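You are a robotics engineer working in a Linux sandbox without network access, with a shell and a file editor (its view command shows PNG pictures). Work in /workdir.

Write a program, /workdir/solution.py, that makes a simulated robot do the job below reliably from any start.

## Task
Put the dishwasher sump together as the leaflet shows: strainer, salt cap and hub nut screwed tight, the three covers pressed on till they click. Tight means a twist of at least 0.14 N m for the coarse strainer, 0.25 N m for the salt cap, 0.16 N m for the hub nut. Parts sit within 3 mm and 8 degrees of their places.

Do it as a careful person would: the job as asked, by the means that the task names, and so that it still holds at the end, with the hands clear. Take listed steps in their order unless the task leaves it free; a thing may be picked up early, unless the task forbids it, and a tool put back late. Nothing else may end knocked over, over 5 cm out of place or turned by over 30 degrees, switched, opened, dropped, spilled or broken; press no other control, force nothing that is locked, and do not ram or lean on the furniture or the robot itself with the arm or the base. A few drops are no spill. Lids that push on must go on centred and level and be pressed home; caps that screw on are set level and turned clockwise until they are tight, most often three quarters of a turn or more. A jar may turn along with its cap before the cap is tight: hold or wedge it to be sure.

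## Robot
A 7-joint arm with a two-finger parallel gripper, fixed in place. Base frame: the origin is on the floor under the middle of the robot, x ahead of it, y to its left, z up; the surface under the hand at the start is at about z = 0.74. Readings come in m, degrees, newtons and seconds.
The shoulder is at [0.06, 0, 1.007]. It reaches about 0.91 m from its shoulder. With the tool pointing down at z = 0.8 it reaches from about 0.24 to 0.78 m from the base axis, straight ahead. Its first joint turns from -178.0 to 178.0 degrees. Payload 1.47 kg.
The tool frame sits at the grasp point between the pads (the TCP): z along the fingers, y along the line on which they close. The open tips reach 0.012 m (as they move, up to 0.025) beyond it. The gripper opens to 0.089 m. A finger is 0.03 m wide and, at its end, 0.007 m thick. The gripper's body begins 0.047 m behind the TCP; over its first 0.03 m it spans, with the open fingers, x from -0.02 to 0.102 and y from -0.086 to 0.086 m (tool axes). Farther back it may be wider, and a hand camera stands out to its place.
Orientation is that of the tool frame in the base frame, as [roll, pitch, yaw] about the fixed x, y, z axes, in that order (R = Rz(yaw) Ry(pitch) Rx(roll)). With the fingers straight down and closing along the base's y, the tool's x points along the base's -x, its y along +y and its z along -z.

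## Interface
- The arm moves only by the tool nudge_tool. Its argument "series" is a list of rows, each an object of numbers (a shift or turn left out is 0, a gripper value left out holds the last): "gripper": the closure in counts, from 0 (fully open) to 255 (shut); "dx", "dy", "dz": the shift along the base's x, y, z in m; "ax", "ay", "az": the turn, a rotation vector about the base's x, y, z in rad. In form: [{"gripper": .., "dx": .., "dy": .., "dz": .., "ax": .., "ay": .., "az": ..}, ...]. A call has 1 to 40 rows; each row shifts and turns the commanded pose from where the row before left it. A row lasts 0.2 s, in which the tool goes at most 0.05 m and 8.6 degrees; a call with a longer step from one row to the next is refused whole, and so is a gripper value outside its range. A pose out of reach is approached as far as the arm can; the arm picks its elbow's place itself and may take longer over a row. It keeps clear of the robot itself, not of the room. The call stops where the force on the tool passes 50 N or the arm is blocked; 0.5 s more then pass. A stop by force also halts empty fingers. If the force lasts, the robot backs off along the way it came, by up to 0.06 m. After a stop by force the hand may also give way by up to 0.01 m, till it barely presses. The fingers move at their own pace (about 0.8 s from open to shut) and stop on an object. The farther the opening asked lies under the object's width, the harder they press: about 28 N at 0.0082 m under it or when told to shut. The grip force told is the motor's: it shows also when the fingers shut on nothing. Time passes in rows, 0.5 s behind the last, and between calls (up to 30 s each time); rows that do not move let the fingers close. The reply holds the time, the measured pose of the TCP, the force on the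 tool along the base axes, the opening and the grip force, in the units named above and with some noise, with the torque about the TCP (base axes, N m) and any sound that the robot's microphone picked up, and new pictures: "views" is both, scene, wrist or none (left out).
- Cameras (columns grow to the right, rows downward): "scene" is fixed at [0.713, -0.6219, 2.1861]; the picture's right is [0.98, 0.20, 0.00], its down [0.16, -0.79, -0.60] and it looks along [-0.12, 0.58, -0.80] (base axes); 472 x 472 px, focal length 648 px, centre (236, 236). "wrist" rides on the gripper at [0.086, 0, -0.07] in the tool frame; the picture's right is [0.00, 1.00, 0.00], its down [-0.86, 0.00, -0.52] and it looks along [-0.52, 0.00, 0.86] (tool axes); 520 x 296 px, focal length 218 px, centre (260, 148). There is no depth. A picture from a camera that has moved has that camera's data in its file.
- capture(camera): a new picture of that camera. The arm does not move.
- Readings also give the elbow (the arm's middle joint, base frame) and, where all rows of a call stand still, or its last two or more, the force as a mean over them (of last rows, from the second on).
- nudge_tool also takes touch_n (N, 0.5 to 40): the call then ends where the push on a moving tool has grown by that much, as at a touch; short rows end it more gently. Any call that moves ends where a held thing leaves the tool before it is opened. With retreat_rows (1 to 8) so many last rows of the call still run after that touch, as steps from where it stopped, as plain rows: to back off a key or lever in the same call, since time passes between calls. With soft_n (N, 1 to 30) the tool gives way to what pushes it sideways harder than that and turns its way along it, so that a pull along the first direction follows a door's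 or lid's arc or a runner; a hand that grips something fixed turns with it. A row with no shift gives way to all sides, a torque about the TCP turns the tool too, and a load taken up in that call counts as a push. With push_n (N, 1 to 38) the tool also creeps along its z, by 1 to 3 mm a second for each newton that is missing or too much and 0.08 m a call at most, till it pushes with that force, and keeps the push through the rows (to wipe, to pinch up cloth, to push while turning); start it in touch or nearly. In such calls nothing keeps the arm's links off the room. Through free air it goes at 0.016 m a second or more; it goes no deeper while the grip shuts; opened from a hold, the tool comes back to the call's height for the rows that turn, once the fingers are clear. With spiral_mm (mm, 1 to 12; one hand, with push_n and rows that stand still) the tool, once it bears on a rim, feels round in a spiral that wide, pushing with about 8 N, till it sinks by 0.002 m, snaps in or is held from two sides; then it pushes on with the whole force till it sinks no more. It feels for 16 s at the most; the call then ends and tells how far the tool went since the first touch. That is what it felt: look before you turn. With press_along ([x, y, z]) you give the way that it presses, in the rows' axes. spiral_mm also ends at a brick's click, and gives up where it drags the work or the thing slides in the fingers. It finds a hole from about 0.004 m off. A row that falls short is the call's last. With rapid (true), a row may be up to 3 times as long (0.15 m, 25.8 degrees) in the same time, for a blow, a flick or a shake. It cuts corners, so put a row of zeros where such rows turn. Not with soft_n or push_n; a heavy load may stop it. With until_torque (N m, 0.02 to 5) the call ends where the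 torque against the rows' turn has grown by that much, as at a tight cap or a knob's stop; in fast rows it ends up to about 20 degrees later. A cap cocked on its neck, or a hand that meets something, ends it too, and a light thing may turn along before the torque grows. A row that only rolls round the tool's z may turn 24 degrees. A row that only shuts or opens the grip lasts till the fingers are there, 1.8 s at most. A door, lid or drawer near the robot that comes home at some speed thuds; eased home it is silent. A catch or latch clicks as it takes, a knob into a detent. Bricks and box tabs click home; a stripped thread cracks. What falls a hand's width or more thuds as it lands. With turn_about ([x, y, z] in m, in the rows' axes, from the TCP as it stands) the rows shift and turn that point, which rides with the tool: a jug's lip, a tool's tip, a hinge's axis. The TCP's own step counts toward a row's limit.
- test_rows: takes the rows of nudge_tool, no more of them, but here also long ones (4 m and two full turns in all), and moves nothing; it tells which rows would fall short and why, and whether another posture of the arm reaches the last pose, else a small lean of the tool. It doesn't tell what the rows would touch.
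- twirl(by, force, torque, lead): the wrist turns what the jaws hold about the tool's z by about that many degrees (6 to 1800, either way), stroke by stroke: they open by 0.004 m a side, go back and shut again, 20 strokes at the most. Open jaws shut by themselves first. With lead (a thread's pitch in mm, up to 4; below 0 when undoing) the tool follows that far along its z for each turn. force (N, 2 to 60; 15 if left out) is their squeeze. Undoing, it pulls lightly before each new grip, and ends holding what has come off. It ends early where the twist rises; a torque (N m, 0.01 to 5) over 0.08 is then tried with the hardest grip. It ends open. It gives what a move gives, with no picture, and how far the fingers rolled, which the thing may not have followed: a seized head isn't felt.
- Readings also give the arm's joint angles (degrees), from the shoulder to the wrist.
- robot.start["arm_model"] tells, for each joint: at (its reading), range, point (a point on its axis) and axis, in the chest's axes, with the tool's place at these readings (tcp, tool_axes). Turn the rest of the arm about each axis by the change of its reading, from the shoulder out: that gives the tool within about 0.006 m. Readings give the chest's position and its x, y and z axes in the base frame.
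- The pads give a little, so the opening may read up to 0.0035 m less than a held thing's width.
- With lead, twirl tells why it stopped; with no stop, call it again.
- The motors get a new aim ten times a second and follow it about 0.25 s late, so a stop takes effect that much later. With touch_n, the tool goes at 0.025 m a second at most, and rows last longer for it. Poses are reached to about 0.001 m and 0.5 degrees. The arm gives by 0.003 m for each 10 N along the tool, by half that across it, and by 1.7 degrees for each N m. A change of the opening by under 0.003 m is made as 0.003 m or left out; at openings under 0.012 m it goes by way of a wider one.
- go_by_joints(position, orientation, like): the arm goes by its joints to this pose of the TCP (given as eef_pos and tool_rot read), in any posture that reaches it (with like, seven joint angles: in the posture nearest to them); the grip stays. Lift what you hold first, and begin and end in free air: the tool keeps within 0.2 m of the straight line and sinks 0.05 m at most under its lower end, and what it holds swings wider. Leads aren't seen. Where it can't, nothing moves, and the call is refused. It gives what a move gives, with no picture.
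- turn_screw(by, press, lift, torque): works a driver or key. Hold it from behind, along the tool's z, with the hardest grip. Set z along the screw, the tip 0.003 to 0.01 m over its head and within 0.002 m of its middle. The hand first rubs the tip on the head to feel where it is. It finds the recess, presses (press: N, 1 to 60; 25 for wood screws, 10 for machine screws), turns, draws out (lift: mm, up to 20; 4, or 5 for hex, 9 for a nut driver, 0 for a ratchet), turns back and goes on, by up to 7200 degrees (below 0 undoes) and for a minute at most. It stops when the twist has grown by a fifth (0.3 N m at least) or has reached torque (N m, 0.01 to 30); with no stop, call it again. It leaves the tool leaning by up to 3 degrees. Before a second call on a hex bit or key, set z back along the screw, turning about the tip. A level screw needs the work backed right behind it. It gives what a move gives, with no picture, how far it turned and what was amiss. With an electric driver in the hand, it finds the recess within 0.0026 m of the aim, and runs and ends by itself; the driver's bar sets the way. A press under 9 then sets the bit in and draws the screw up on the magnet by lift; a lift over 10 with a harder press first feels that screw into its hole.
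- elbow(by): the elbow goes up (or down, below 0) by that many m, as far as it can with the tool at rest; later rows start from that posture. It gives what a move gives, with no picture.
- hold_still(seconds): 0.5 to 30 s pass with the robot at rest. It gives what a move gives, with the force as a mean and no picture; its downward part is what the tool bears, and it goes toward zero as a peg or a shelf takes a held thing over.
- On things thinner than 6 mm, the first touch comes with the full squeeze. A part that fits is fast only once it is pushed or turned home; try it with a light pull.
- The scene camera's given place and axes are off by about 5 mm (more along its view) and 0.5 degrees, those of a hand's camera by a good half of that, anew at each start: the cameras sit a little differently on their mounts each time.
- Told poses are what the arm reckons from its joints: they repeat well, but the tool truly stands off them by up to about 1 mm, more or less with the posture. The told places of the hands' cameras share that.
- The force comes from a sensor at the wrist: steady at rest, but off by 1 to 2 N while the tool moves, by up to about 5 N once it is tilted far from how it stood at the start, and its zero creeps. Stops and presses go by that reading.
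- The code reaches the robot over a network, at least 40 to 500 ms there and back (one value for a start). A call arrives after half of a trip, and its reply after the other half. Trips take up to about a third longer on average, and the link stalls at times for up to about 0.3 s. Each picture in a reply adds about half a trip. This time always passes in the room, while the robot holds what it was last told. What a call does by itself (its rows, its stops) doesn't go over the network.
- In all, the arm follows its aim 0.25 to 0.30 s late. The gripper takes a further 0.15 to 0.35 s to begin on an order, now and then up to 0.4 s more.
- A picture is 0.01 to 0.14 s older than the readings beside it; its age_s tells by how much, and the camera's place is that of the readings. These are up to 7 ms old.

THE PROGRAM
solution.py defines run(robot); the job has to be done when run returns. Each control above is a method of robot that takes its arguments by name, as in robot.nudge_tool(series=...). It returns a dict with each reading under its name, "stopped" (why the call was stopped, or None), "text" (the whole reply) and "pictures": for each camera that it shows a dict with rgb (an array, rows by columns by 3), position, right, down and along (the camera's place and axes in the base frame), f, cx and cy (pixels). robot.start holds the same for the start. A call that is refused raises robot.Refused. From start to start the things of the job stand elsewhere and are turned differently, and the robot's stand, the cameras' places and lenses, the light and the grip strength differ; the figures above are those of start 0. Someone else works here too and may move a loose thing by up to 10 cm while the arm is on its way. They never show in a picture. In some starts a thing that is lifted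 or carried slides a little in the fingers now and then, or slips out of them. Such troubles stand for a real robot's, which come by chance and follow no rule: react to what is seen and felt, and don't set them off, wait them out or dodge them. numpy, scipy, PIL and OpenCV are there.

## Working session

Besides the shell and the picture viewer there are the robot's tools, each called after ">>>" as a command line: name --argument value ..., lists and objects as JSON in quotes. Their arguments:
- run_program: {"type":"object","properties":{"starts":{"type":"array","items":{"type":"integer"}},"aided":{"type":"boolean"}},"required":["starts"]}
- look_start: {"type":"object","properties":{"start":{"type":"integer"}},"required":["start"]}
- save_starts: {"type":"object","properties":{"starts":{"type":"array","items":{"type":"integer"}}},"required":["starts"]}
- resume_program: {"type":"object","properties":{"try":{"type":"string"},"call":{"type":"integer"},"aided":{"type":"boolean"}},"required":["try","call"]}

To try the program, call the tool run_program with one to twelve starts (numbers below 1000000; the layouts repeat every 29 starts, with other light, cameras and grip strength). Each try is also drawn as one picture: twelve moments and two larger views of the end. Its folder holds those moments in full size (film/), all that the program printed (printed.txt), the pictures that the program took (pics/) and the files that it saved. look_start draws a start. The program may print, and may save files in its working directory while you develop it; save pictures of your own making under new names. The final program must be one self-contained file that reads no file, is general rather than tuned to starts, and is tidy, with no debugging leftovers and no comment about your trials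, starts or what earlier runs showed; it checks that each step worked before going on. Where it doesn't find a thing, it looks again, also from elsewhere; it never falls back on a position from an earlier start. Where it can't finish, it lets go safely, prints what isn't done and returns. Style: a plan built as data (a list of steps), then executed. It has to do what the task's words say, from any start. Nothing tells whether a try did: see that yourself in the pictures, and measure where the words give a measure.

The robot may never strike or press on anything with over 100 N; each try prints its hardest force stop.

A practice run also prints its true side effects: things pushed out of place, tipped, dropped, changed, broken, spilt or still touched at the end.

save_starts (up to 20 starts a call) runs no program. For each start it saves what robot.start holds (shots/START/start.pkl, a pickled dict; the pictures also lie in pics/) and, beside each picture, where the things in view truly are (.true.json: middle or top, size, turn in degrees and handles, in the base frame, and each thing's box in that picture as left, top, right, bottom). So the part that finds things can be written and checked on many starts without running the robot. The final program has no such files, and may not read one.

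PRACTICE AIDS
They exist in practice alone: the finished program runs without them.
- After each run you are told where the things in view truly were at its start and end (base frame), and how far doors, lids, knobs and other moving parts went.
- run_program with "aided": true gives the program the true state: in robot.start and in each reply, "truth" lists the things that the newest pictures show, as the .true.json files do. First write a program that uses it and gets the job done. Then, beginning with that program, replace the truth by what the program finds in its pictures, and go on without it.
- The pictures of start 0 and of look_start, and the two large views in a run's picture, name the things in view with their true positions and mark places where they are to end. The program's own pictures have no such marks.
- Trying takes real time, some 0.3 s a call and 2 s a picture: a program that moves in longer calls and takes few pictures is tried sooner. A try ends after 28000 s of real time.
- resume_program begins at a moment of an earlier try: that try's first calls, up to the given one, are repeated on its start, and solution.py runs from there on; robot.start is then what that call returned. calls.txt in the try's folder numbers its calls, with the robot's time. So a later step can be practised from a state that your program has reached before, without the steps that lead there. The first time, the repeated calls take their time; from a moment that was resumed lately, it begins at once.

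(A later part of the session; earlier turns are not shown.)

```bash
cd /workdir && cat src/d_vision.py src/e_arm.py
```

```text
# ------------------------------------------------------------------ pictures

def tip_reach(opening):
    """How far the fingertips stand beyond the TCP: they swing on links 55 mm long."""
    return np.sqrt(0.055 ** 2 - (opening / 2 - 0.009) ** 2) - 0.030


def finger_blocks(opening):
    """The corners of four convex blocks that hold the fingers and their links, in the tool frame."""
    tip, blocks = tip_reach(opening), []
    for side in (1, -1):
        for rows in (((0, 0, 7, 15), (-14, 0, 10.5, 15), (-45, 0, 14, 15)), ((-42, 0, 16, 15), (-55, 0, 23, 16), (-85, -10, 30, 16))):
            blocks.append(np.array([[i * half * MM, side * (opening / 2 + y * MM), tip + z * MM]
                                    for z, inner, outer, half in rows for y in (inner, outer) for i in (1, -1)]))
    return blocks


@dataclass
class Optics:
    """What is learnt about a camera: its true seat in its told frame, and how it shows the sump's grey."""
    seat: Pose = field(default_factory=lambda: Pose(np.zeros(3)))
    grey: np.ndarray = field(default_factory=lambda: np.full(3, 75.0))


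class View:
    """A picture with its camera."""
    OPPONENT = np.array([[1 / 3, 1 / 3, 1 / 3], [0.799, 0.122, -0.921], [-0.602, 0.993, -0.391]], np.float32)

    def __init__(self, picture, optics, tool=None, opening=None):
        self.optics, self.tool = optics, tool
        self.told = Pose(np.array(picture["position"], float), np.column_stack([picture[k] for k in ("right", "down", "along")]))
        self.f, self.centre = picture["f"], np.array([picture["cx"], picture["cy"]]) - 0.5
        self.rgb = cv2.GaussianBlur(np.asarray(picture["rgb"], np.float32), (0, 0), 0.6)
        balanced = ((self.rgb + 2) / (optics.grey + 2)).astype(np.float32)
        self.signal = balanced @ self.OPPONENT.T * np.float32([1, 1.2, 2])
        self.colour = np.dstack([self.signal[..., 0], np.log(cv2.GaussianBlur(balanced, (0, 0), 0.7)) @ self.OPPONENT[1:].T])
        self.open = np.zeros(self.rgb.shape[:2], np.uint8)
        self.open[3:-3, 3:-3] = 1
        self.maps, self.seated = {}, (None, None)
        if tool is not None:
            for block in finger_blocks(opening):
                self.cover(tool.out(block))

    @property
    def camera(self):
        if self.seated[0] is not self.optics.seat:
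            self.seated = self.optics.seat, self.told @ self.optics.seat
        return self.seated[1]

    def pixels(self, local):
        return local[..., :2] / np.maximum(local[..., 2:], 0.01) * self.f + self.centre

    def project(self, points):
        return self.pixels(self.camera.into(points))

    def cover(self, points):
        """Rules out the part of the picture that the convex hull of these points hides."""
        hull = cv2.convexHull(self.project(points).round().astype(np.int32))
        cv2.fillConvexPoly(self.open, hull, 0)
        cv2.polylines(self.open, [hull], True, 0, 7)
        self.maps = {}

    def look_up(self, image, uv):
        column = np.clip(uv[..., 0] + 0.5, 0, image.shape[1] - 1).astype(np.intp)
        return image[np.clip(uv[..., 1] + 0.5, 0, image.shape[0] - 1).astype(np.intp), column]

    def shows(self, points):
        return self.look_up(self.open, self.project(points)) > 0

    def grain(self, blur):
        """Per pixel: cosine and sine of twice the edge's direction, times how distinct the edge is; and 1 if in sight."""
        if blur not in self.maps:
            soft = cv2.GaussianBlur(self.signal, (0, 0), 0.6)
            gy, gx = np.gradient(soft, axis=(0, 1)) / (soft[..., :1] + 0.27)
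            power = (gx * gx + gy * gy).sum(2) + 0.014 ** 2
            maps = np.dstack([(gx * gx - gy * gy).sum(2) / power, (2 * gx * gy).sum(2) / power, np.ones_like(power)])
            self.maps[blur] = (cv2.GaussianBlur(maps, (0, 0), blur) if blur else maps) * self.open[..., None]
        return self.maps[blur]

    def likeness(self, paint):
        """Per pixel: how well its colour suits the paint; and 1 if in sight."""
        if paint not in self.maps:
            self.maps[paint] = np.dstack([paint.likeness(self.colour) * self.open, self.open]).astype(np.float16)
        return self.maps[paint]

    def trace(self, shape, pose):
        """The shape's edges here: points in the camera's frame, normals in the picture, weights and polarities."""
        camera = self.camera
        rows = shape.edges(pose.into(camera.p))
        local = camera.into(pose.out(rows[:, :3]))
        along = self.pixels(local + 1e-4 * rows[:, 3:6] @ (camera.R.T @ pose.R).T) - self.pixels(local)
        return local, unit(along[:, ::-1] * [-1, 1]), rows[:, 6], rows[:, 7]

    def nearest_edges(self, uv, normals, polarity, reach):
        """For each point, the distance along its normal to the likeliest edge, and that edge's contrast."""
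        t = span(reach + 1, 0.5)
        at = (uv[:, None] + t[:, None] * normals[:, None]).astype(np.float32)
        line = cv2.remap(self.signal, at[..., 0], at[..., 1], cv2.INTER_CUBIC, borderMode=cv2.BORDER_REPLICATE)
        change, t = line[:, 2:] - line[:, :-2], t[1:-1]
        slope = np.where(polarity[:, None] == 0, np.linalg.norm(change, axis=2), -polarity[:, None] * change[..., 0])
        before, here, after = slope[:, :-2], slope[:, 1:-1], slope[:, 2:]
        contrast = np.where((here >= before) & (here > after), np.maximum(here, 0), 0) / (line[..., 0].mean(1)[:, None] + 0.27)
        best = np.argmax(np.sqrt(contrast) * np.exp(-(t[1:-1] / reach) ** 2), 1)
        pick = np.arange(len(uv)), best
        finer = 0.5 * (before[pick] - after[pick]) / np.minimum(before[pick] - 2 * here[pick] + after[pick], -1e-6)
        return t[1:-1][best] + 0.5 * np.clip(finer, -1, 1), contrast[pick]


def facing(views, point, most):
    """The views that show the point best."""
    near = [view for view in views if view.camera.into(point)[2] > 0.03 and view.shows(point + 0.02 * grid([-1, 1], [-1, 1], [0])).sum() > 1]
    return sorted(near, key=lambda view: np.linalg.norm(view.camera.p - point))[:most]


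def match(views, shape, pose, shifts, play=0.0):
    """How well the shape's edges show in the views (up to 1), for each shift of its pose, give or take play."""
    total, seen, whole = np.zeros(len(shifts)), np.zeros(len(shifts)), 1e-9
    for view in views:
        local, normals, weight, _ = view.trace(shape, pose)
        if len(local):
            local, (nx, ny), weight = (a[..., ::1 + len(local) // 64] for a in (local.T, normals.T, weight))
            blur = min(4, round(2 * play * view.f / max(local[2].mean(), 0.05)) / 2)
            found = view.look_up(view.grain(blur), view.pixels(np.float32(local.T) + np.float32(shifts @ view.camera.R)[:, None]))
            total += (found[..., 0] @ (weight * (nx * nx - ny * ny)) + found[..., 1] @ (weight * 2 * nx * ny)) * np.sqrt(1 + (blur / 2.5) ** 2)
            seen += found[..., 2] @ weight
            whole = max(whole, weight.sum())
    return total / np.maximum(seen, 0.8 * np.clip(len(views), 1, 2) * whole)


def tinted(views, paint, points, shifts):
    """The share of the points that show the paint in the views, for each shift of them."""
    found = np.zeros((len(shifts), 2))
    for view in views:
        camera = view.camera
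        uv = view.pixels(np.float32(camera.into(points)) + np.float32(shifts @ camera.R)[:, None])
        found += view.look_up(view.likeness(paint), uv).mean(1, dtype=np.float32)
    return found[:, 0] / np.maximum(found[:, 1], 0.5)


def search(views, shape, poses, shifts, play=0.0):
    """The best shift of each pose, as (match, pose), the best first."""
    found = []
    for pose in poses:
        score = match(views, shape, pose, shifts, play)
        found.append((float(score.max()), pose.shifted(shifts[score.argmax()])))
    return sorted(found, key=lambda item: -item[0])


def edge_equations(view, shape, pose, pivot, reach):
    """Offsets to the picture's edges in pixels, their weights, and how they change as the shape
    shifts and turns about the pivot (base axes) or the camera does (its own axes)."""
    local, normals, weight, polarity = view.trace(shape, pose)
    keep = view.look_up(view.open, view.pixels(local)) > 0
    if not keep.any():
        return np.zeros(0), np.zeros(0), np.zeros((0, 12))
    local, normals, weight, polarity = local[keep], normals[keep], weight[keep], polarity[keep]
    offset, contrast = view.nearest_edges(view.pixels(local), normals, polarity, reach)
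    slope = view.f / local[:, 2:] * np.column_stack([normals, -(normals * local[:, :2]).sum(1) / local[:, 2]])
    camera = view.camera
    pull = slope @ camera.R.T
    rows = np.hstack([pull, np.cross(camera.out(local) - pivot, pull), -slope, -np.cross(local, slope)])
    return offset, weight * contrast ** 2 / (contrast ** 2 + 0.025 ** 2), rows


def fit(views, shape, start, leeway, axes=np.eye(3), reaches=(4, 3, 2, 2, 1.5, 1.5), optics=None):
    """Moves the shape from its start onto the pictures' edges. The leeway is how far it may be off, in
    mm along and degrees about the given axes. With optics, the camera's seat is fitted as well."""
    sigma = np.concatenate([np.multiply(leeway[:3], MM), np.radians(leeway[3:]), [3 * MM] * 3, np.radians([0.4] * 3)])
    n = 12 if optics else 6
    frame = np.kron(np.eye(4), axes)
    frame[6:, 6:] = np.eye(6)
    middle = getattr(shape, "middle", np.zeros(3))
    pose, state = start, np.zeros(12)
    if optics:
        state[6:] = np.concatenate([optics.seat.p, rotation_vector(optics.seat.R)])
    for reach in reaches if views else ():
        offset, weight, rows = (np.concatenate(a) for a in zip(*(edge_equations(v, shape, pose, pose.out(middle), reach) for v in views)))
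        rows, step, stiffness = (rows @ frame)[:, :n], np.zeros(n), 1 / np.maximum(sigma[:n], 1e-7) ** 2
        for _ in range(4):
            w = weight / (1 + ((offset - rows @ step) / (0.3 * reach)) ** 2)
            step = np.linalg.solve((rows.T * w) @ rows + np.diag(stiffness), (rows.T * w) @ offset - stiffness * state[:n])
        state[:n] += step
        R = spin(axes @ state[3:6]) @ start.R
        pose = Pose(start.out(middle) + axes @ state[:3] - R @ middle, R)
        if optics:
            optics.seat = Pose(state[6:9].copy(), spin(state[9:]))
    return pose


def agreement(views, shape, pose, least=0.5):
    """The share of the shape's edges that lie on an edge in the views; it suffers if less than the least is in sight."""
    hits, seen, whole = 0.0, 0.0, 1e-9
    for view in views:
        local, normals, weight, polarity = view.trace(shape, pose)
        uv = view.pixels(local)
        if len(uv):
            offset, contrast = view.nearest_edges(uv, normals, polarity, 2)
            grain = view.look_up(view.grain(0), uv + offset[:, None] * normals)
            nx, ny = normals.T
            aligned = grain[:, 0] * (nx * nx - ny * ny) + grain[:, 1] * 2 * nx * ny
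            hits += weight @ (np.exp(-(offset / 1.1) ** 2) * (contrast > 0) * np.clip(1.3 * aligned, 0, 1))
            seen += weight @ grain[:, 2]
            whole = max(whole, weight.sum())
    return hits / max(seen, least * whole)


# ------------------------------------------------------------------ the arm

class Chain:
    """The arm's joints, from the model that the robot gives of itself."""

    def __init__(self, start):
        model = start["arm_model"]
        chest = Pose(np.array(start["chest position"], float), np.array(start["chest axes"], float).T)
        self.rest, self.points, self.axes = np.array(model["at"]), chest.out(model["point"]), unit(np.array(model["axis"]) @ chest.R.T)
        self.tool = told_pose(start)
        self.limits = np.array(model["range"], float).T + np.outer([1, -1], [5, 5, 25, 5, 25, 8, 25])
        self.shoulder, elbow, wrist = self.points[[1, 3, 5]]
        self.stretch = np.linalg.norm(elbow - self.shoulder) + np.linalg.norm(wrist - elbow)
        behind = self.tool.into(wrist)
        self.wrist_back, self.wrist_side = -behind[2], np.hypot(behind[0], behind[1])

    def bearing(self, point):
        return heading(point - self.shoulder)

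    def outward(self, points):
        return unit((points - self.shoulder) * [1, 1, 0])

    def radius(self, points):
        return np.linalg.norm((points - self.shoulder)[..., :2], axis=-1)

    def slack(self, p, z):
        """How much farther the arm could stretch with the TCP at p and the fingers along z; below 0 is out of reach."""
        out = self.outward(p - self.wrist_back * z)
        wrist = p - self.wrist_back * z - self.wrist_side * unit(out - (out * z).sum(-1, keepdims=True) * z)
        return np.minimum(self.stretch - 0.006 - np.linalg.norm(wrist - self.shoulder, axis=-1), self.radius(wrist) - 0.14)

    def within_reach(self, pose):
        """The pose, drawn in or pushed out till the arm reaches it with ease."""
        out, shifts = self.outward(pose.p), span(0.3, 0.005)
        fine = self.slack(pose.p + shifts[:, None] * out, pose.axis) > 0.004
        fine &= self.radius(pose.p) + shifts > 0.25
        return pose.shifted(out * shifts[np.argmin(np.abs(shifts) + ~fine)])

    def forward(self, angles):
        """The tool's pose, and each joint's place and axis."""
        moved, points, axes = Pose(np.zeros(3)), [], []
        for point, axis, change in zip(self.points, self.axes, angles - self.rest):
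            points.append(moved.out(point))
            axes.append(moved.R @ axis)
            R = turn(axis, change)
            moved = moved @ Pose(point - R @ point, R)
        return moved @ self.tool, np.array(points), np.array(axes)

    def roll(self, p, R):
        """The last joint's angle in the plain posture, roughly."""
        x, z = R[..., 0], R[..., 2]
        level, out = x + x[..., 2:] / np.maximum(1 - z[..., 2:], 1e-6) * (z - Z), self.outward(p - self.wrist_back * z)
        return wrap(np.degrees(np.arctan2(out[..., 1], out[..., 0]) - np.arctan2(level[..., 1], level[..., 0])))

    def solve(self, pose, angles=None, plain=True):
        """Joint angles for the pose, or None: in the plain posture with the elbow up, or else next to the given ones."""
        if angles is None:
            angles = np.array([self.bearing(pose.p - self.wrist_back * pose.axis), 15, 0, 100, 0, 70, self.roll(pose.p, pose.R)])
        for k in range(60):
            tool, points, axes = self.forward(angles)
            error = np.concatenate([pose.p - tool.p, 0.2 * rotation_vector(pose.R @ tool.R.T)])
            if k >= 25 * plain and np.linalg.norm(error) < 0.3 * MM:
                return angles
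            J = np.vstack([np.cross(axes, tool.p - points).T, 0.2 * axes.T])
            pull = -np.radians(angles) * [0, 0, 0.3, 0, 0.06, 0, 0.02] * (plain and k < 20)
            step = pull + J.T @ np.linalg.solve(J @ J.T + 5e-5 * np.eye(6), error - J @ pull)
            angles = np.clip(angles + np.degrees(step) / max(1, np.abs(step).max() / 0.3), *self.limits)
        return None

    def spheres(self, angles):
        """Balls (x, y, z, radius) that hold the forearm and the wrist."""
        _, points, _ = self.forward(angles)
        centres = [points[3] + (points[5] - points[3]) * t for t in (0.5, 0.7, 0.85, 1)] + [(points[5] + points[6]) / 2]
        return np.column_stack([centres, np.full(5, 0.055)])


def told_pose(reply):
    return Pose(np.array(reply["eef_pos"], float), Rotation.from_euler("xyz", reply["tool_rot"], degrees=True).as_matrix())


def straight(start, end, step):
    turned = rotation_vector(end.R @ start.R.T)
    n = int(max(1, np.ceil(np.linalg.norm(end.p - start.p) / step), np.ceil(np.degrees(np.linalg.norm(turned)) / 7.5)))
    return [Pose(start.p + (end.p - start.p) * k / n, spin(turned * k / n) @ start.R) for k in range(1, n + 1)]


class Arm:
    """The robot's controls, in terms of poses of the tool."""
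    FULL = 0.0888
    EYE = np.array([0.087, 0, -0.071])
    GAZE = unit(np.array([-0.517, 0, 0.856]))

    def __init__(self, robot):
        self.robot, self.chain, self.optics = robot, Chain(robot.start), Optics()
        self.sounds = []
        self.note(robot.start)
        self.aim, self.asked = self.pose, self.opening

    def note(self, reply):
        self.reply, self.pose, self.joints = reply, told_pose(reply), np.array(reply["joint angles"], float)
        self.force = np.array(reply.get("mean force", reply["contact_force"]), float)
        self.opening, self.grip, self.stopped = reply["gripper_width"], reply["grasp_force"], reply["stopped"]
        self.sounds += [reply["heard"]] if reply.get("heard") else []

    @property
    def holds_something(self):
        return self.asked == 0 and self.opening > 5 * MM

    def view(self, camera="wrist"):
        """The picture that came with the last reply, or else a new one."""
        if camera not in self.reply.get("pictures", {}):
            self.send([{}], self.aim, views=camera)
        picture = self.reply["pictures"][camera]
        return View(picture, self.optics, self.pose, self.opening) if camera == "wrist" else View(picture, Optics())

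    def send(self, rows, goal, **options):
        """Runs the rows, and tells whether they led to the goal."""
        self.note(self.robot.nudge_tool(series=rows, **options))
        give = 4 * MM + 0.9 * MM * np.linalg.norm(self.force)
        there = np.linalg.norm(self.pose.p - goal.p) < give and twist_between(self.pose, goal) < 3 and not self.stopped
        self.aim = goal if there and "push_n" not in options else self.pose
        return there

    def follow(self, poses, opening=None, step=0.045, look=False, **options):
        """Goes through the poses in straight lines, and tells whether it got to the last one."""
        path = [self.aim]
        for pose in poses:
            path += straight(path[-1], pose, step)
        rows = [dict(zip(("dx", "dy", "dz", "ax", "ay", "az"), map(float, [*(b.p - a.p), *rotation_vector(b.R @ a.R.T)])))
                for a, b in zip(path, path[1:])]
        if opening is not None and opening != self.asked:
            rows[0]["gripper"] = self.counts(opening)
        while len(rows) > 38:
            if not self.send(rows[:38], path[38], **options):
                return False
            rows, path = rows[38:], path[38:]
        return self.send(rows + [{}, {}], path[-1], **options, **({"views": "wrist"} if look else {}))

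    def swing(self, pose, angles):
        """Goes to the pose by the joints, and tells whether it got there."""
        orientation = Rotation.from_matrix(pose.R).as_euler("xyz", degrees=True).tolist()
        try:
            self.note(self.robot.go_by_joints(position=pose.p.tolist(), orientation=orientation, like=angles.tolist()))
        except self.robot.Refused:
            return False
        self.aim = self.pose if self.stopped else pose
        return not self.stopped

    def counts(self, opening):
        self.asked = opening
        return int(np.clip(round((0.0893 - opening) / 0.00035), 0, 255))

    def fingers(self, opening, look=False):
        self.send([{"gripper": self.counts(opening)}, {}, {}], self.aim, **({"views": "wrist"} if look else {}))

    def shift(self, way, **options):
        return self.follow([self.aim.shifted(way)], **options)

    def twirl(self, **options):
        self.note(self.robot.twirl(**options))
        self.aim, self.asked = self.pose, self.opening

    def gazing(self, point, distance, yaw, lean=0.0, raised=0.0):
        """A pose from which the hand camera sees the point at this distance, raised degrees above the picture's middle."""
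        R = tool_axes(yaw, lean)
        return self.chain.within_reach(Pose(point - R @ (self.EYE + distance * turn(Y, raised) @ self.GAZE), R))
```

```bash
cd /workdir && cat src/f_bench.py src/g_world.py src/h_grips.py
```

```text
# ------------------------------------------------------------------ finding the furniture

def rectangles_in(inside, around, half, step):
    """Where a map of likeness shows a rectangle, as (score, row, column, yaw), the best first."""
    size = 2 * round(0.24 / step) + 1
    scores = []
    for yaw in range(0, 180, 5):
        d = (np.abs(flat_grid(0.24, step) @ turn(Z, yaw))[:, :2] - half).max(1).reshape(size, size)
        core, rim = (m / m.sum() for m in (d < 0, (d > 0.005) & (d < 0.04)))
        scores.append(cv2.filter2D(inside, -1, core - rim) + cv2.filter2D(around, -1, rim))
    best, yaws = np.max(scores, 0), 5 * np.argmax(scores, 0)
    peaks = np.argwhere(best == ndimage.maximum_filter(best, round(0.2 / step)))
    return sorted(((best[i, j], i, j, yaws[i, j]) for i, j in peaks), reverse=True)


def plate_guesses(view, chain):
    """Places where the scene picture shows a grey plate of the sump's size, the likeliest first."""
    points = flat_grid(0.9, 0.01).reshape(181, 181, 3) + [*chain.shoulder[:2], TABLE + Sump.PLATE]
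    light = view.rgb.mean(2) + 4
    tint = np.log(view.rgb + 4) - np.log(light)[..., None]
    colourful = np.linalg.norm(tint - np.median(tint[light > np.percentile(light, 60)], 0), axis=2)
    light /= np.percentile(light, 75)
    grey = np.interp(colourful, [0.23, 0.33], [1, 0]) * np.interp(light, [0.25, 0.35, 0.7, 0.85], [0, 1, 1, 0])
    grey, pale = (view.look_up(m * view.open, view.project(points)) for m in (grey, np.interp(light, [0.65, 0.85], [0, 0.3])))
    found = [points[i, j] for score, i, j, _ in rectangles_in(grey, pale, Sump.HALF, 0.01) if score > 0.25]
    return [point for point in found if 0.35 < chain.radius(point) < 0.75][:3]


def sump_in(view, sump, near):
    """The sump's pose in a picture from above, or None."""
    poses = [Pose(np.array([near[0], near[1], TABLE]), turn(Z, yaw)) for yaw in range(0, 360, 4)]
    rough = search([view], sump, poses, flat_grid(0.15, 0.005), play=2 * MM)
    fits = [fit([view], sump, pose, (10, 10, 3, 0, 0, 4)) for _, pose in rough[:10]]
    best = max(fits, key=lambda pose: agreement([view], sump, pose))
    return best if agreement([view], sump, best) > 0.5 else None


def boards_in(views, sump_pose):
    """The two boards, as (Board, pose); the one with the pegs is on the right."""
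    points = flat_grid(0.8, 0.008) + [*sump_pose.p[:2], TABLE + Board.THICK]
    wood = tinted(views, WOOD, np.zeros((1, 3)), points).reshape(201, 201)
    boards = []
    for score, i, j, yaw in rectangles_in(wood, 0 * wood, Board.HALF, 0.008)[:2]:
        if score > 0.3:
            middle, yaw = points[201 * i + j] - Z * Board.THICK, yaw + 180 * (turn(Z, yaw)[:, 0] @ sump_pose.R[:, 0] < 0)
            board = Board(Board.PEGS if sump_pose.into(middle)[0] > 0 else Board.NEST)
            _, pose = search(views, board, [Pose(middle, turn(Z, yaw + more)) for more in span(6, 1)], flat_grid(0.02, 0.002), 1.5 * MM)[0]
            boards.append((board, fit(views, board, pose, (4, 4, 0, 0, 0, 2), reaches=(3, 2, 2, 1.5))))
    return boards


def leaflet_in(views, sump_pose):
    """The pose of the leaflet, which stands behind the sump."""
    poses = [sump_pose @ Pose(0.2 * Y, turn(Z, yaw)) for yaw in span(12, 1.5)]
    rough = search(views, Leaflet(), poses, flat_grid(0.07, 0.004), 2 * MM)
    fits = [fit(views, Leaflet(), pose, (8, 8, 2, 1, 0, 2)) for _, pose in rough[:4]]
    return max(fits, key=lambda pose: agreement(views, Leaflet(), pose))

# ------------------------------------------------------------------ what is where

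class Bench:
    """The things on the table, as far as they are known."""
    PEG = 0.009

    def __init__(self, sump, sump_pose=None, boards=(), leaflet=None):
        self.sump, self.sump_pose, self.boards, self.leaflet = sump, sump_pose, boards, leaflet
        self.poses, self.misses = {}, []

    def seat(self, name):
        return self.sump_pose @ Pose(self.sump.seat(name))

    def to_surfaces(self, points):
        """How far the points are from the table, the boards and the sump."""
        d = np.minimum(points[..., 2] - TABLE, self.sump.distance(self.sump_pose.into(points)))
        for board, pose in self.boards:
            d = np.minimum(d, board.distance(pose.into(points)))
        return d

    def to_things(self, points, but=None):
        """How far the points are from the leaflet and from all parts but one."""
        d = Leaflet().distance(self.leaflet.into(points)) - 3 * MM
        low, high = points.reshape(-1, 3).min(0), points.reshape(-1, 3).max(0)
        for part, pose in self.poses.items():
            if part is not but and box_distance(pose.out(part.shape.middle), low, high) < part.shape.extent + 0.08:
                d = np.minimum(d, part.shape.distance(pose.into(points)))
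        return d

    def room(self, balls, but=None):
        """The least gap between the balls (x, y, z, radius) and anything."""
        return (np.minimum(self.to_surfaces(balls[..., :3]), self.to_things(balls[..., :3], but)) - balls[..., 3]).min(-1)

    def off_board(self, points):
        """The level way from the nearest board to each point."""
        ways = []
        for _, board in self.boards:
            local = board.into(points) * [1, 1, 0]
            ways.append((local - np.clip(local, [-Board.HALF[0], -Board.HALF[1], 0], [*Board.HALF, 0])) @ board.R.T)
        return np.take_along_axis(np.array(ways), np.linalg.norm(ways, axis=-1).argmin(0)[None, ..., None], 0)[0]

    def on_plate(self, points):
        return (np.abs(self.sump_pose.into(points)[..., :2]) < Sump.HALF).all(-1)

    def ground(self, points):
        return TABLE + np.maximum(Board.THICK * (np.abs(self.off_board(points)).sum(-1) == 0), Sump.PLATE * self.on_plate(points))

    def standing(self, shape, points):
        """How the shape stands with its foot over each point: flat, or propped on a board's edge. Gives the
        foot's place and the tilt as a rotation vector."""
        way = self.off_board(points)
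        gap, tilt = np.linalg.norm(way, axis=1), 0.3
        for _ in range(3):
            tilt = np.arcsin(Board.THICK / np.maximum(shape.foot + gap / np.cos(tilt), 1.4 * Board.THICK))
        tilt *= (gap > 0) & (gap < shape.foot - MM) & ~self.on_plate(points)
        return np.column_stack([points[:, :2], self.ground(points) + shape.foot * np.sin(tilt)]), np.cross(Z, unit(way)) * tilt[:, None]

    def settled(self, shape, pose):
        """The pose, raised or lowered till the shape rests on the table or a board."""
        hull = pose.out(shape.hull)
        return pose.shifted(Z * (self.ground(hull) - hull[:, 2]).max())

    def free_spots(self, part):
        """Places on the boards where the part can be put down, each with how far it is from the next thing."""
        spots = np.vstack([pose.out(flat_grid(0.12, 0.02) + Z * Board.THICK) for _, pose in self.boards])
        rim = spots[:, None] + np.vstack([ring_edges(share * (part.shape.extent + 0.008), 0.006)[:, :3] for share in (0.5, 1)])
        level = (self.to_surfaces(rim) > 0.0055).all(1) & (self.ground(rim) == TABLE + Board.THICK).all(1)
        room = self.to_things(rim, part).min(1)
        return spots[level & (room > 0.005)], room[level & (room > 0.005)]

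    @staticmethod
    def merit(part, views, pose, expected=False):
        """How well the part in this pose explains the views, from 0 to 1. A glint may take the colour
        from a part, so where it is expected it need only look other than bare wood."""
        tint, wood = (tinted(views, paint, pose.out(part.shape.skin), np.zeros((1, 3)))[0] for paint in (part.paint, WOOD))
        return agreement(views, part.shape, pose) * np.sqrt(min(1.0, max(tint / 0.7, expected * (1 - 2 * wood))))

    def refined(self, part, views, pose, expected=False):
        """The resting pose near this one that fits the views best, as (merit, pose)."""
        shape, views = part.shape, facing(views, pose.out(part.shape.middle), 5)
        free = fit(views, shape, pose, (5, 5, 3, 7, 7, 5))
        middle, level = free.out(shape.middle), swing(free.axis, Z) @ free.R
        floors = [TABLE, TABLE + Board.THICK, TABLE + Sump.PLATE] + [TABLE + Board.THICK + self.PEG] * shape.thin
        poses = [fit(views, shape, Pose(np.array([*middle[:2], floor]), level), (5, 5, 0.2, 0, 0, 5), reaches=(3, 2, 1.5, 1.5))
                 for floor in floors if free.tilt < max(9, shape.least_tilt) and abs(middle[2] - shape.middle[2] - floor) < 5.5 * MM]
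        found = [(self.merit(part, views, flat, expected), flat) for flat in poses]
        if free.tilt > shape.least_tilt or not found:
            afloat = abs(self.settled(shape, free).p[2] - free.p[2]) > 6 * MM
            found.append((self.merit(part, views, free, expected) - 0.03 - 0.1 * afloat, free))
        return max(found, key=lambda item: item[0])

    def spots(self, part, views, points, step):
        """Rough poses of the part standing over the points, the likeliest first."""
        shape = part.shape
        feet, tilts = self.standing(shape, points)
        if shape.thin:
            pegs = feet[feet[:, 2] == TABLE + Board.THICK] + Z * self.PEG
            feet, tilts = np.vstack([feet, pegs]), np.vstack([tilts, 0 * pegs])
        free = self.to_things(feet + shape.middle, part) > min(0.5 * shape.radius, shape.height)
        feet, tilts = feet[free], tilts[free]
        _, group = np.unique(np.column_stack([np.floor(feet[:, :2] / 0.06), self.on_plate(feet), np.round(tilts / 0.17)]), axis=0, return_inverse=True)
        found = []
        for k in range(group.max(initial=-1) + 1):
            pose = Pose(feet[group == k].mean(0), spin(tilts[group == k].mean(0)))
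            shifts, near = feet[group == k] - pose.p, facing(views, pose.p, 4)
            tint = tinted(near, part.paint, pose.out(shape.hub.skin), shifts)
            if tint.max() > 0.25:
                shifts, tint = shifts[tint > 0.25], np.minimum(tint[tint > 0.25], 0.7)
                score = match(near, shape.hub, pose, shifts, step / 3) + 0.6 * tint
                found.append((score.max(), pose.shifted(shifts[score.argmax()])))
        best = []
        for _, pose in sorted(found, key=lambda item: -item[0]):
            if all(np.linalg.norm(pose.p - other.p) > 8 * MM for other in best):
                best.append(pose)
        return best

    def other_ways(self, part, views, pose, step):
        """Rough poses of the part at this spot that are not plain standing: turned, or toppled."""
        shape, views = part.shape, facing(views, pose.p, 4)
        if shape.hub is not shape:
            poses = [Pose(pose.p, turn(Z, yaw) @ turn(Y, slope) @ turn(X, roll)) for yaw in range(0, 180, 3) for slope, roll in ((0, 0), (6, 0), (-6, 0))]
            return [pose for _, pose in search(views, shape, poses, grid(span(0.004, 0.002), span(0.004, 0.002), span(0.004, 0.004)), step / 3)[:3]]
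        middle, found = pose.out(shape.middle), []
        for tilt in shape.topples():
            turns = [turn(Z, yaw) @ turn(Y, tilt) for yaw in range(0, 360 if tilt < 180 else 1, 12)]
            poses = [self.settled(shape, Pose(middle - R @ shape.middle, R)) for R in turns]
            found += search(views, shape, poses, grid(span(0.021, step), span(0.021, step), [-0.008, -0.004, 0]), step / 3)[:2]
        return [pose for _, pose in found]

    def locate(self, part, views, points, step):
        """The part's likeliest pose over the points, as (merit, pose)."""
        spots = self.spots(part, views, points, step)
        found = [self.refined(part, views, pose) for pose in spots[:6] if part.shape.hub is part.shape]
        for spot in spots[:6 if part.shape.hub is not part.shape else 2]:
            if all(merit < 0.8 for merit, _ in found):
                found += [(merit - 0.05, pose) for merit, pose in (self.refined(part, views, way) for way in self.other_ways(part, views, spot, step))]
        found = [(merit - 0.15 * sum(np.linalg.norm(pose.p - miss) < 0.012 for missed, miss in self.misses if missed is part), pose) for merit, pose in found]
        return max(found, key=lambda item: item[0], default=(0.0, None))

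    def move_sump(self, pose):
        """Notes that the sump stands elsewhere, with all that is on it."""
        change = pose @ self.sump_pose.inverse()
        self.poses.update({part: change @ old for part, old in self.poses.items() if self.on_plate(old.p)})
        self.sump_pose = pose

# ------------------------------------------------------------------ choosing grips

def hand_balls(opening):
    """Balls (x, y, z, radius) that outline the hand, in the tool frame."""
    tip, half = tip_reach(opening) / MM, opening / 2 / MM
    finger = [(x, half + y, tip + z, 0) for z, thick in ((0, 7), (-6, 8.5), (-14, 10.5), (-28, 12), (-44, 14))
              for y in (0, thick) for x in (-15, -7.5, 0, 7.5, 15)]
    side = np.array(finger + [(0, half + 11, tip - 56, 17), (0, 0.7 * half + 35, -68, 20), (0, 28, -67, 20), (0, 22, -100, 34)])
    middle = [(0, 0, -67, 20), (0, 0, -135, 48), (0, 0, -175, 45), (0, 0, -215, 45), (92, 0, -82, 24), (60, 0, -108, 20), (-45, 0, -105, 27)]
    return np.vstack([side, side * [1, -1, 1, 1], middle]) * MM


def placed(balls, p, R):
    """The balls in each of the frames with origins p and axes R."""
    centres = balls[:, :3] @ np.swapaxes(R, -1, -2) + p[..., None, :]
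    return np.concatenate([centres, np.broadcast_to(balls[:, 3:], centres.shape[:-1] + (1,))], -1)


@dataclass
class Hold:
    """A way to hold a part: its pose in the tool frame, its width there, how poor a way it is, and whether it keeps that pose."""
    pose: Pose
    width: float
    cost: float = 0.0
    steady: bool = True

    @property
    def pitch(self):
        return angle_between(self.pose.axis, -Z)


@dataclass
class Reach:
    """Where the tool is, and how far open, to take a part or let it go."""
    tool: Pose
    opening: float
    cost: float


def soft_holds(ring):
    """A soft ring stays round only if it is taken by its wall. From outside it comes off a peg, but sits anyhow."""
    wall, across = 9.5 * MM, 2 * ring.radius
    holds = [Hold(Pose(np.array([0, side * (across - wall) / 2, tip_reach(wall) + 0.8 * MM]), tool_axes(0)), wall) for side in (1, -1)]
    return holds + [Hold(Pose(Z * (tip_reach(across) + 0.8 * MM), tool_axes(0)), across, 5, steady=False)]


@cache
def holds_of(part):
    """The ways to hold the part with the fingers closing across its axis, the best first."""
    found = soft_holds(part.shape) if part.soft else []
    for band in part.bands:
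        radius, low, high = np.multiply(band, MM)
        tip, line = tip_reach(2 * radius), np.linspace(low, high, 25)[:, None] * Z
        body = hand_balls(2 * radius)
        body = body[body[:, 3] > 0]
        for pitch, depth, aside in grid(span(180, 7.5)[1:], [-4, -1, 1, 2.5, 4, 6, 8, 11, 14], span(12, 4)):
            R = turn(Y, pitch) @ tool_axes(0)
            pose = Pose(np.array([aside * MM, 0, tip - depth * MM]) - R[:, 2] * (low + high) / 2, R)
            x, _, z = pose.out(line).T
            pressed = np.clip((tip - z) / (4 * MM), 0, 1) * (z > tip - 30 * MM) * np.clip((14 * MM - abs(x)) / (3 * MM), 0, 1)
            share = min(1.0, pressed.mean() * (high - low) / min(high - low, 18 * MM))
            hx, hy, hz = pose.out(part.shape.hub.hull).T
            in_the_way = ((abs(hy) > radius + 0.4 * MM) & (abs(hx) < 16 * MM) & (hz < tip + 1.2 * MM)).any()
            if share > 0.3 and not in_the_way and (part.shape.distance(pose.into(body[:, :3])) - body[:, 3]).min() > 5 * MM:
                off_centre = pressed @ x / pressed.sum() / (9 * MM)
                found.append(Hold(pose, 2 * radius, min(abs(pitch), 60) ** 2 / 1200 + abs(pitch) / 60 + 4 * (1 - share) ** 2 + off_centre ** 2))
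    return sorted(found, key=lambda hold: hold.cost)


class Planner:
    """Finds holds with which the arm reaches a part both where it lies and where it is to go."""

    def __init__(self, chain, bench):
        self.chain, self.bench = chain, bench
        self.failed = []

    @staticmethod
    def as_it_lies(part, pose):
        """The part's pose turned about its own axis in all ways that the fingers can take, as (cost, pose).
        Fingers that close askew on the spray arm's hub turn it a little."""
        if part.shape.hub is part.shape:
            return [(0.0, pose @ Pose(np.zeros(3), turn(Z, yaw))) for yaw in span(180, 7.5)[1:]]
        return [(abs(skew) / 20 + max(0, abs(skew) - 10) / 4, pose @ Pose(np.zeros(3), turn(Z, yaw + skew))) for yaw in (0, 180) for skew in span(45, 5)]

    def reach(self, part, hold, rests, lying=None, limit=np.inf):
        """The best Reach for the hold on the part in one of the rests, which are (cost, pose); or None."""
        if not rests:
            return None
        back = hold.pose.inverse()
        cost, R = np.array([cost for cost, _ in rests]), np.array([pose.R for _, pose in rests])
        p, R = np.array([pose.p for _, pose in rests]) + R @ back.p, R @ back.R
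        slack, roll = self.chain.slack(p, R[..., 2]), abs(self.chain.roll(p, R))
        cost = cost + (roll / 130) ** 2 + np.clip(1 - slack / 0.015, 0, 1) + np.clip(R[:, 2, 2] + 0.7, 0, 1) * 6
        for tool in self.failed:
            cost += 3 * (np.linalg.norm(p - tool.p, axis=1) < 0.015) * (R[..., 1] @ tool.R[:, 1]) ** 8
        keep = (slack > 0) & (roll < 145) & (R[:, 2, 2] < -0.35) & (cost < limit)
        if not keep.any():
            return None
        p, R, cost = p[keep], R[keep], cost[keep]
        winged = lying is not None and part.shape.hub is not part.shape
        found = []
        for spare, extra in ((0.044, 0.0), (0.014, 0.1)) if winged else ((0.014, 0.0), (0.007, 0.7)):
            opening = min(hold.width + spare, Arm.FULL)
            shut, wide = hand_balls(hold.width), hand_balls(opening)
            balls = placed(np.vstack([shut, wide] + [wide - [0, 0, back, 0] for back in (0.015, 0.04)]), p, R)
            surfaces = (self.bench.to_surfaces(balls[..., :3]) - np.where(balls[..., 3] > 0, balls[..., 3] + 4 * MM, 0)).min(1)
            things = (self.bench.to_things(balls[..., :3], part) - balls[..., 3]).min(1)
            if winged:
                things = np.minimum(things, (part.shape.distance(lying.into(balls[:, len(shut):, :3])) - balls[:, len(shut):, 3]).min(1) + 3 * MM)
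            total = cost + extra + 2 * np.clip(1 - surfaces / (4 * MM), 0, 1) ** 2 + 3 * np.clip(1 - things / (12 * MM), 0, 1) ** 2
            found += [Reach(Pose(p[k], R[k]), opening, total[k]) for k in np.flatnonzero((surfaces > 0.5 * MM) & (things > MM) & (total < limit))]
        for reach in sorted(found, key=lambda reach: reach.cost)[:4]:
            angles = self.chain.solve(reach.tool)
            if angles is not None and self.bench.room(self.chain.spheres(angles), part) > 0.01:
                return reach
        return None

    def transfer(self, part, rests, limit=np.inf, suits=lambda hold: True):
        """The best way to take the part from where it is to one of the rests, as (Hold, Reach), or None."""
        best, pose = None, self.bench.poses[part]
        lies = self.as_it_lies(part, pose)
        for hold in holds_of(part):
            take = hold.cost < limit and suits(hold) and self.reach(part, hold, lies, pose, limit - hold.cost)
            give = take and self.reach(part, hold, rests, None, limit - hold.cost - take.cost)
            if give:
                best, limit = (hold, take), hold.cost + take.cost + give.cost - 0.1
        return best

    def spare_rests(self, part, upright):
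        """Rests on a board within easy reach: standing, or lying with the top towards the robot."""
        spots, room = self.bench.free_spots(part)
        order = np.argsort(np.abs(self.chain.radius(spots) - 0.48) / 0.1 - np.minimum(room, 0.05) / 0.02)
        shape, rests = part.shape, []
        for spot in spots[order[:9:4]]:
            if upright:
                turns = [turn(Z, yaw) for yaw in range(0, 360, 15)]
            else:
                turns = [turn(Z, self.chain.bearing(spot) + 180 + yaw) @ turn(Y, tilt) @ turn(Z, roll)
                         for tilt in shape.topples()[:1] for yaw in span(45, 22.5) for roll in (0, 180)]
            rests += [(0.0, self.bench.settled(shape, Pose(spot - R @ shape.middle, R)).shifted(Z * MM)) for R in turns]
        return rests
```

```bash
cd /workdir && cat src/i_pilot.py src/j_scout.py; cat dev/rec.py; cat dev/lg.sh; cat /tmp/x1.py
```

```text
# ------------------------------------------------------------------ getting about

class Pilot:
    """Takes the hand, and the part that it holds, clear over the things on the bench."""
    OVER_ALL = TABLE + 0.095

    def __init__(self, arm, bench):
        self.arm, self.chain, self.bench = arm, arm.chain, bench
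        self.part = self.hold = None

    @property
    def load(self):
        """Where the held part is."""
        return self.arm.pose @ self.hold.pose

    def outline(self, opening):
        balls = hand_balls(opening)
        if self.part:
            hull = self.hold.pose.out(self.part.shape.hull[::3])
            balls = np.vstack([balls, np.column_stack([hull, 0 * hull[:, 0]])])
        return balls

    def is_clear(self, start, end, outline):
        """Whether the arm stays well over everything as its joints go from start to end."""
        for angles in np.linspace(start, end, 3 + int(np.abs(end - start).max() / 4)):
            tool = self.chain.forward(angles)[0]
            balls = np.vstack([placed(outline, tool.p, tool.R), self.chain.spheres(angles)])
            if (balls[:, 2] - balls[:, 3]).min() < self.OVER_ALL or self.bench.room(balls, self.part) < 0.025:
                return False
        return True

    def raised(self, pose, height):
        """The pose at no less than this height; the higher, the farther in from the leaflet."""
        if pose.p[2] >= height:
            return pose
        inward = max(0.0, self.chain.radius(pose.p) - np.interp(height, [0.92, 1.04], [0.9, 0.55]))
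        return self.chain.within_reach(pose.shifted(Z * (height - pose.p[2]) - inward * self.chain.outward(pose.p)))

    def travel(self, goal, opening=None):
        """Goes up no higher than it must, across by the joints, and down to the goal."""
        arm, angles = self.arm, self.chain.solve(goal)
        if angles is None:
            raise Setback("that is out of reach")
        outline = self.outline(arm.opening)
        for height in np.arange(0.85, 1.15, 0.015):
            start, end = self.raised(arm.aim, height), self.raised(goal, height)
            ends = self.chain.solve(start, arm.joints, plain=False), self.chain.solve(end, angles)
            if ends[0] is not None and ends[1] is not None and self.is_clear(*ends, outline):
                #DEV trace('travel', goal.p * 1000, 'at', height)
                there = (start is arm.aim or arm.follow([start])) and arm.swing(end, ends[1]) and arm.follow([goal], opening, look=True)
                if not there:
                    raise Setback(f"the arm stopped on its way ({arm.stopped})")
                return
        raise Setback("there is no free way")


# ------------------------------------------------------------------ looking

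class Scout:
    """Looks for the things and keeps the bench up to date."""
    STATIONS = [(0.2, -0.15), (0.42, -0.15), (0.44, 0.07), (0.24, 0.07), (-0.24, 0.07), (-0.46, 0.07), (-0.44, -0.15), (-0.2, -0.15)]
    SURE, LIKELY = 0.42, 0.33

    def __init__(self, arm, bench, pilot):
        self.arm, self.chain, self.bench, self.pilot = arm, arm.chain, bench, pilot
        self.sights = {}

    def over(self, point, distance=0.32):
        return self.arm.gazing(point, distance, self.chain.bearing(point), 31)

    def look_from(self, pose):
        self.pilot.travel(pose, None if self.pilot.part else 0.004)
        return self.arm.view()

    def find_sump(self):
        """Tries the places that the scene picture suggests, and then all round."""
        arm, bench = self.arm, self.bench
        guesses = plate_guesses(arm.view("scene"), self.chain)
        around = [self.chain.shoulder * [1, 1, 0] + turn(Z, bearing) @ [0.5, 0, TABLE + Sump.PLATE] for bearing in (0, 30, 60, 90, -30, -60, -90)]
        arm.shift(Z * max(0, 1.03 - arm.pose.p[2]), opening=0.004)
        for guess in guesses + around:
            station = self.over(guess)
            angles = self.chain.solve(station)
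            if angles is not None and arm.swing(station, angles) and (pose := sump_in(arm.view(), bench.sump, guess)):
                bench.sump_pose, bench.leaflet = pose, pose @ Pose(0.17 * Y)
                return
        raise Stuck("the sump is nowhere to be seen")

    def calibrate(self):
        """Learns the hand camera's colour cast and true seat from the sump."""
        arm, bench, view = self.arm, self.bench, self.arm.view()
        plate = bench.sump_pose.out(grid(span(0.14, 0.01), span(0.095, 0.01), [Sump.PLATE]))
        arm.optics.grey = np.median(view.look_up(view.rgb, view.project(plate))[view.shows(plate)], 0)
        views, middle = [arm.view()], bench.sump_pose.out([0, -0.01, 0.04])
        for aside in (-115, 0, 115):
            views.append(self.look_from(arm.gazing(middle, 0.26, self.chain.bearing(middle) + aside, 8 if aside else 15, 10)))
            start = Pose(np.array([*bench.sump_pose.p[:2], TABLE]), bench.sump_pose.R)
            bench.sump_pose = fit(views, bench.sump, start, (10, 10, 0.3, 0, 0, 5), reaches=(6, 5, 4, 3, 3, 2, 2, 1.5, 1.5), optics=arm.optics)
        #DEV trace('sump', bench.sump_pose.p * 1000, heading(bench.sump_pose.R[:, 0]), arm.optics.seat.p * 1000)
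        return views

    def survey(self, parts):
        """Finds the sump, the boards, the leaflet and the parts."""
        bench = self.bench
        #DEV if RESUME: return
        self.find_sump()
        views = self.calibrate() + self.look_all_over()
        bench.boards, bench.leaflet = boards_in(views, bench.sump_pose), leaflet_in(views, bench.sump_pose)
        table = self.whole_table()
        for part in sorted(parts, key=lambda part: -np.hypot(*part.paint.rich)):
            self.pick_out(part, views, table[~bench.on_plate(table)])

    def look_all_over(self):
        return [self.look_from(self.over(self.bench.sump_pose.out([x, y, 0]))) for x, y in self.STATIONS]

    def look_about(self, spot, distance=0.3):
        aside = np.cross(Z, self.chain.outward(spot))
        return [self.look_from(self.over(spot + side * aside, distance)) for side in (0.08, -0.08)]

    def whole_table(self):
        return self.bench.sump_pose.out(grid(span(0.68, 0.004), span(0.28, 0.004) + 0.02, [0.0]))

    def pick_out(self, part, views, points):
        """Notes where the views show the part, and tells whether they do."""
        merit, pose = self.bench.locate(part, views, points, 0.004)
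        #DEV trace('seen', part.name, merit, pose and pose.p * 1000, pose and pose.tilt)
        if merit > self.SURE:
            self.bench.poses[part], self.sights[part] = pose, facing(views, pose.p, 3)
        return merit > self.SURE

    def is_still_there(self, part, view):
        """Checks the part's pose against a new picture, and refines it."""
        old = self.bench.poses[part]
        merit, pose = self.bench.refined(part, [view], old, expected=True)
        #DEV trace('close look', part.name, merit, (pose.p - old.p) * 1000, pose.tilt, old.tilt)
        if merit < self.LIKELY or np.linalg.norm(pose.out(part.shape.middle) - old.out(part.shape.middle)) > 4 * MM:
            self.bench.misses.append((part, old.p))
            return False
        if pose.tilt > 1 or old.tilt > 1:
            pose = self.bench.refined(part, [view] * 2 + self.sights.get(part, []), old, expected=True)[1]
        self.bench.poses[part] = pose
        return True

    def seek(self, part):
        """Looks for a part that is not where it was: first near by, then all over the table."""
        old = self.bench.poses.pop(part, None)
        if old is not None:
            spot = np.array([*old.p[:2], TABLE])
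            if self.pick_out(part, self.look_about(spot), spot + flat_grid(0.16, 0.004)):
                return
        if not self.pick_out(part, self.look_about(self.bench.sump_pose.p) + self.look_all_over(), self.whole_table()):
            raise Setback("it is not to be seen")

    def gauge(self):
        """Measures how the held part sits in the hand, and tells whether it has slid there."""
        pilot, view = self.pilot, self.arm.view()
        shape, tool, load = pilot.part.shape, view.tool, pilot.load
        if pilot.part.soft:
            return False
        pose = fit([view], shape, load, (1.5, 0.3, 0.4, 0, 1, 3), tool.R, reaches=(5, 4, 3, 2, 1.5, 1.5))
        pads = tool @ Pose(Z * (tip_reach(pilot.hold.width) - 0.008))
        turned = [pads @ Pose(np.zeros(3), turn(Y, pitch)) @ pads.inverse() @ load for pitch in span(30, 5)]
        rough = search([view], shape, turned, grid(span(0.012, MM), [0], span(0.012, MM) + 0.006) @ tool.R.T, 0.5 * MM)
        other = max((fit([view], shape, way, (3, 0.3, 3, 0, 5, 5), tool.R) for _, way in rough[:3]), key=lambda way: agreement([view], shape, way))
        slid = agreement([view], shape, other) > agreement([view], shape, pose) + 0.13
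        #DEV trace('gauge', pilot.part.name, *[x for q in (pose, other) for x in (agreement([view], shape, q), tool.into(q.p) * 1000 - pilot.hold.pose.p * 1000, np.degrees(rotation_vector((tool.inverse() @ q).R @ pilot.hold.pose.R.T)))], 'SLID' * bool(slid))
        #DEV keep('gauge', name=pilot.part.name, before=pilot.load, after=pose, other=other)
        pilot.hold = Hold(tool.inverse() @ (other if slid else pose), pilot.hold.width)
        return slid

    def clear_view(self):
        """The present view, without what the tower and the loose parts hide of the sump."""
        bench, pilot, view = self.bench, self.pilot, self.arm.view()
        caps = [shape for shape, _ in bench.sump.caps.values()]
        in_the_way = [(part.shape, pose) for part, pose in bench.poses.items() if part.shape not in caps]
        in_the_way += [(bench.sump.posts[-1][1], bench.seat("tower"))] + ([(pilot.part.shape, pilot.load)] if pilot.part else [])
        for shape, pose in in_the_way:
            if view.camera.into(pose.out(shape.middle))[2] > 0.03:
                view.cover(pose.out(shape.hull))
        return view

    def sight_sump(self):
        """The sump's pose as the present view shows it, or None if that does not bear it out."""
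        bench, view = self.bench, self.clear_view()
        pose = fit([view], bench.sump, bench.sump_pose, (0.7, 0.7, 0.5, 0, 0, 0.1), reaches=(3, 2, 1.5, 1.5))
        #DEV trace('sump now', agreement([view], bench.sump, pose, 0.06), (pose.p - bench.sump_pose.p) * 1000)
        #DEV keep('sump', before=bench.sump_pose, after=pose)
        return pose if agreement([view], bench.sump, pose, 0.06) > self.LIKELY else None

    def check_sump(self):
        """Looks at the sump as a whole, and notes if it has moved."""
        bench = self.bench
        self.pilot.travel(self.over(bench.sump_pose.out([0, 0, Sump.PLATE]), 0.28))
        view = self.clear_view()
        pose = fit([view], bench.sump, bench.sump_pose, (3, 3, 0.3, 0, 0, 1.5))
        #DEV trace('sump check', agreement([view], bench.sump, pose), (pose.p - bench.sump_pose.p) * 1000)
        if agreement([view], bench.sump, pose) < self.LIKELY:
            pose = sump_in(self.arm.view(), bench.sump, bench.sump_pose.p)
            if pose is None:
                raise Setback("the sump is not to be seen")
            pose = fit([self.arm.view()], bench.sump, Pose(np.array([*pose.p[:2], TABLE]), pose.R), (3, 3, 0.3, 0, 0, 1.5))
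        if np.linalg.norm(pose.out(0.1 * X) - bench.sump_pose.out(0.1 * X)) + np.linalg.norm(pose.p - bench.sump_pose.p) > 3 * MM:
            bench.move_sump(pose)

    def on_seat(self, part, views, seat, heights):
        """How the part sits on its seat at one of these heights, or None if the views do not show it there."""
        known = self.bench.poses[part]
        level = Pose(seat.p, swing(known.axis, Z) @ known.R)
        poses = [level @ Pose(np.zeros(3), turn(Z, yaw)) for yaw in ((0,) if part.shape.hub is part.shape else span(90, 4))]
        _, pose = search(views, part.shape, poses, heights[:, None] * Z, 0.3 * MM)[0]
        pose = fit(views, part.shape, pose, (1, 1, 1, 4, 4, 5))
        #DEV trace('ON SEAT', part.name, self.bench.merit(part, views, pose, True), self.bench.merit(part, views, pose), seat.into(pose.p) * 1000, pose.tilt)
        return pose if self.bench.merit(part, views, pose, expected=True) > self.LIKELY else None

import pickle as _pk, time as _tm, traceback as _tb
class _Rec:
    def __init__(s,r): s._r=r; s.start=r.start; s.Refused=r.Refused; s.log=[('start',{},r.start)]; s.tag=''; s.kept=[]; _REC[0]=s
    def __getattr__(s,n):
        f=getattr(s._r,n)
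        def g(**k):
            try: o=f(**k)
            except s.Refused as e:
                trace('   REFUSED',n,e); raise
            o['tag']=s.tag; s.log.append((n,k,o))
            known=('clock','eef_pos','tool_rot','contact_force','ft_torque','gripper_width','grasp_force','joint','elbow','chest','mean force','stopped in row')
            extra=[l for l in o['text'].splitlines() if not l.startswith(known) and 'picture' not in l]
            opts={a:b for a,b in k.items() if a not in('series','position','orientation','like','views','press_along')}
            if 'eef_pos' in o and (extra or o['stopped'] or 'push_n' in opts):
                trace('   ',n,opts,'->',np.array(o['eef_pos'])*1000,'F',o.get('mean force',o['contact_force']),'Tz',o['ft_torque'][2],'w',o['gripper_width']*1000,o['grasp_force'],extra,(o['stopped'] or '')[:70].replace('stopped in ','').replace('the force on the tool changed by as much as was asked','TOUCH'))
            return o
        return g
_run=run
def run(robot):
    robot=_Rec(robot); t0=_tm.time(); c0=_tm.process_time()
    try: _run(robot)
    except Exception: trace(_tb.format_exc()); raise
    finally:
        trace('wall',_tm.time()-t0,'cpu',_tm.process_time()-c0,'pics',sum('wrist' in o.get('pictures',{}) for _,_,o in robot.log))
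        open('log.txt','w').write('\n'.join(_LINES)+'\n'); _pk.dump(robot.log,open('log.pkl','wb')); _pk.dump(robot.kept,open('kept.pkl','wb'))
#!/bin/bash
# dev/lg.sh run fromstep tostep [maxlines]
awk -v a=$2 -v b=$3 '/======== STEP/{k=$4; s=1} (s&&k>=a&&k<=b)||(!s&&a<0)' /workdir/runs/$1/log.txt | grep -v "travel" | sed -e 's/the force on the tool changed by as much as was ask.*/TOUCH/' -e 's/nudge_tool//' -e 's/  */ /g' -e 's/\[ /[/g' -e 's/ \]/]/g' | cut -c1-190 | head -${4:-80}

def _truth(name):
    for t in _REC[0].log[-1][2].get('truth',[]):
        if name in t['name']: return t['centre'],t['yaw'],t['tilt'],t['foot_top_z']
def _feel(f,name,width,limit,n=40,deg=3):
    arm=f.arm
    arm.fingers(0)
    for k in range(n):
        arm.send([{'az':-np.radians(deg)},{},{}],Pose(arm.aim.p,turn(Z,-deg)@arm.aim.R))
        trace('feel',name,k,heading(arm.pose.R[:,0]),'Tz',arm.reply['ft_torque'][2]*100,arm.force,arm.reply.get('heard'),_truth(name))
        if abs(arm.reply['ft_torque'][2])>limit: break
    arm.fingers(arm.opening+0.014)
    trace('after',_truth(name))

def EXPERIMENT(f,step):
    if step.part is NUT: _feel(f,step.part.name,0.012,0.6,n=16,deg=3)
```

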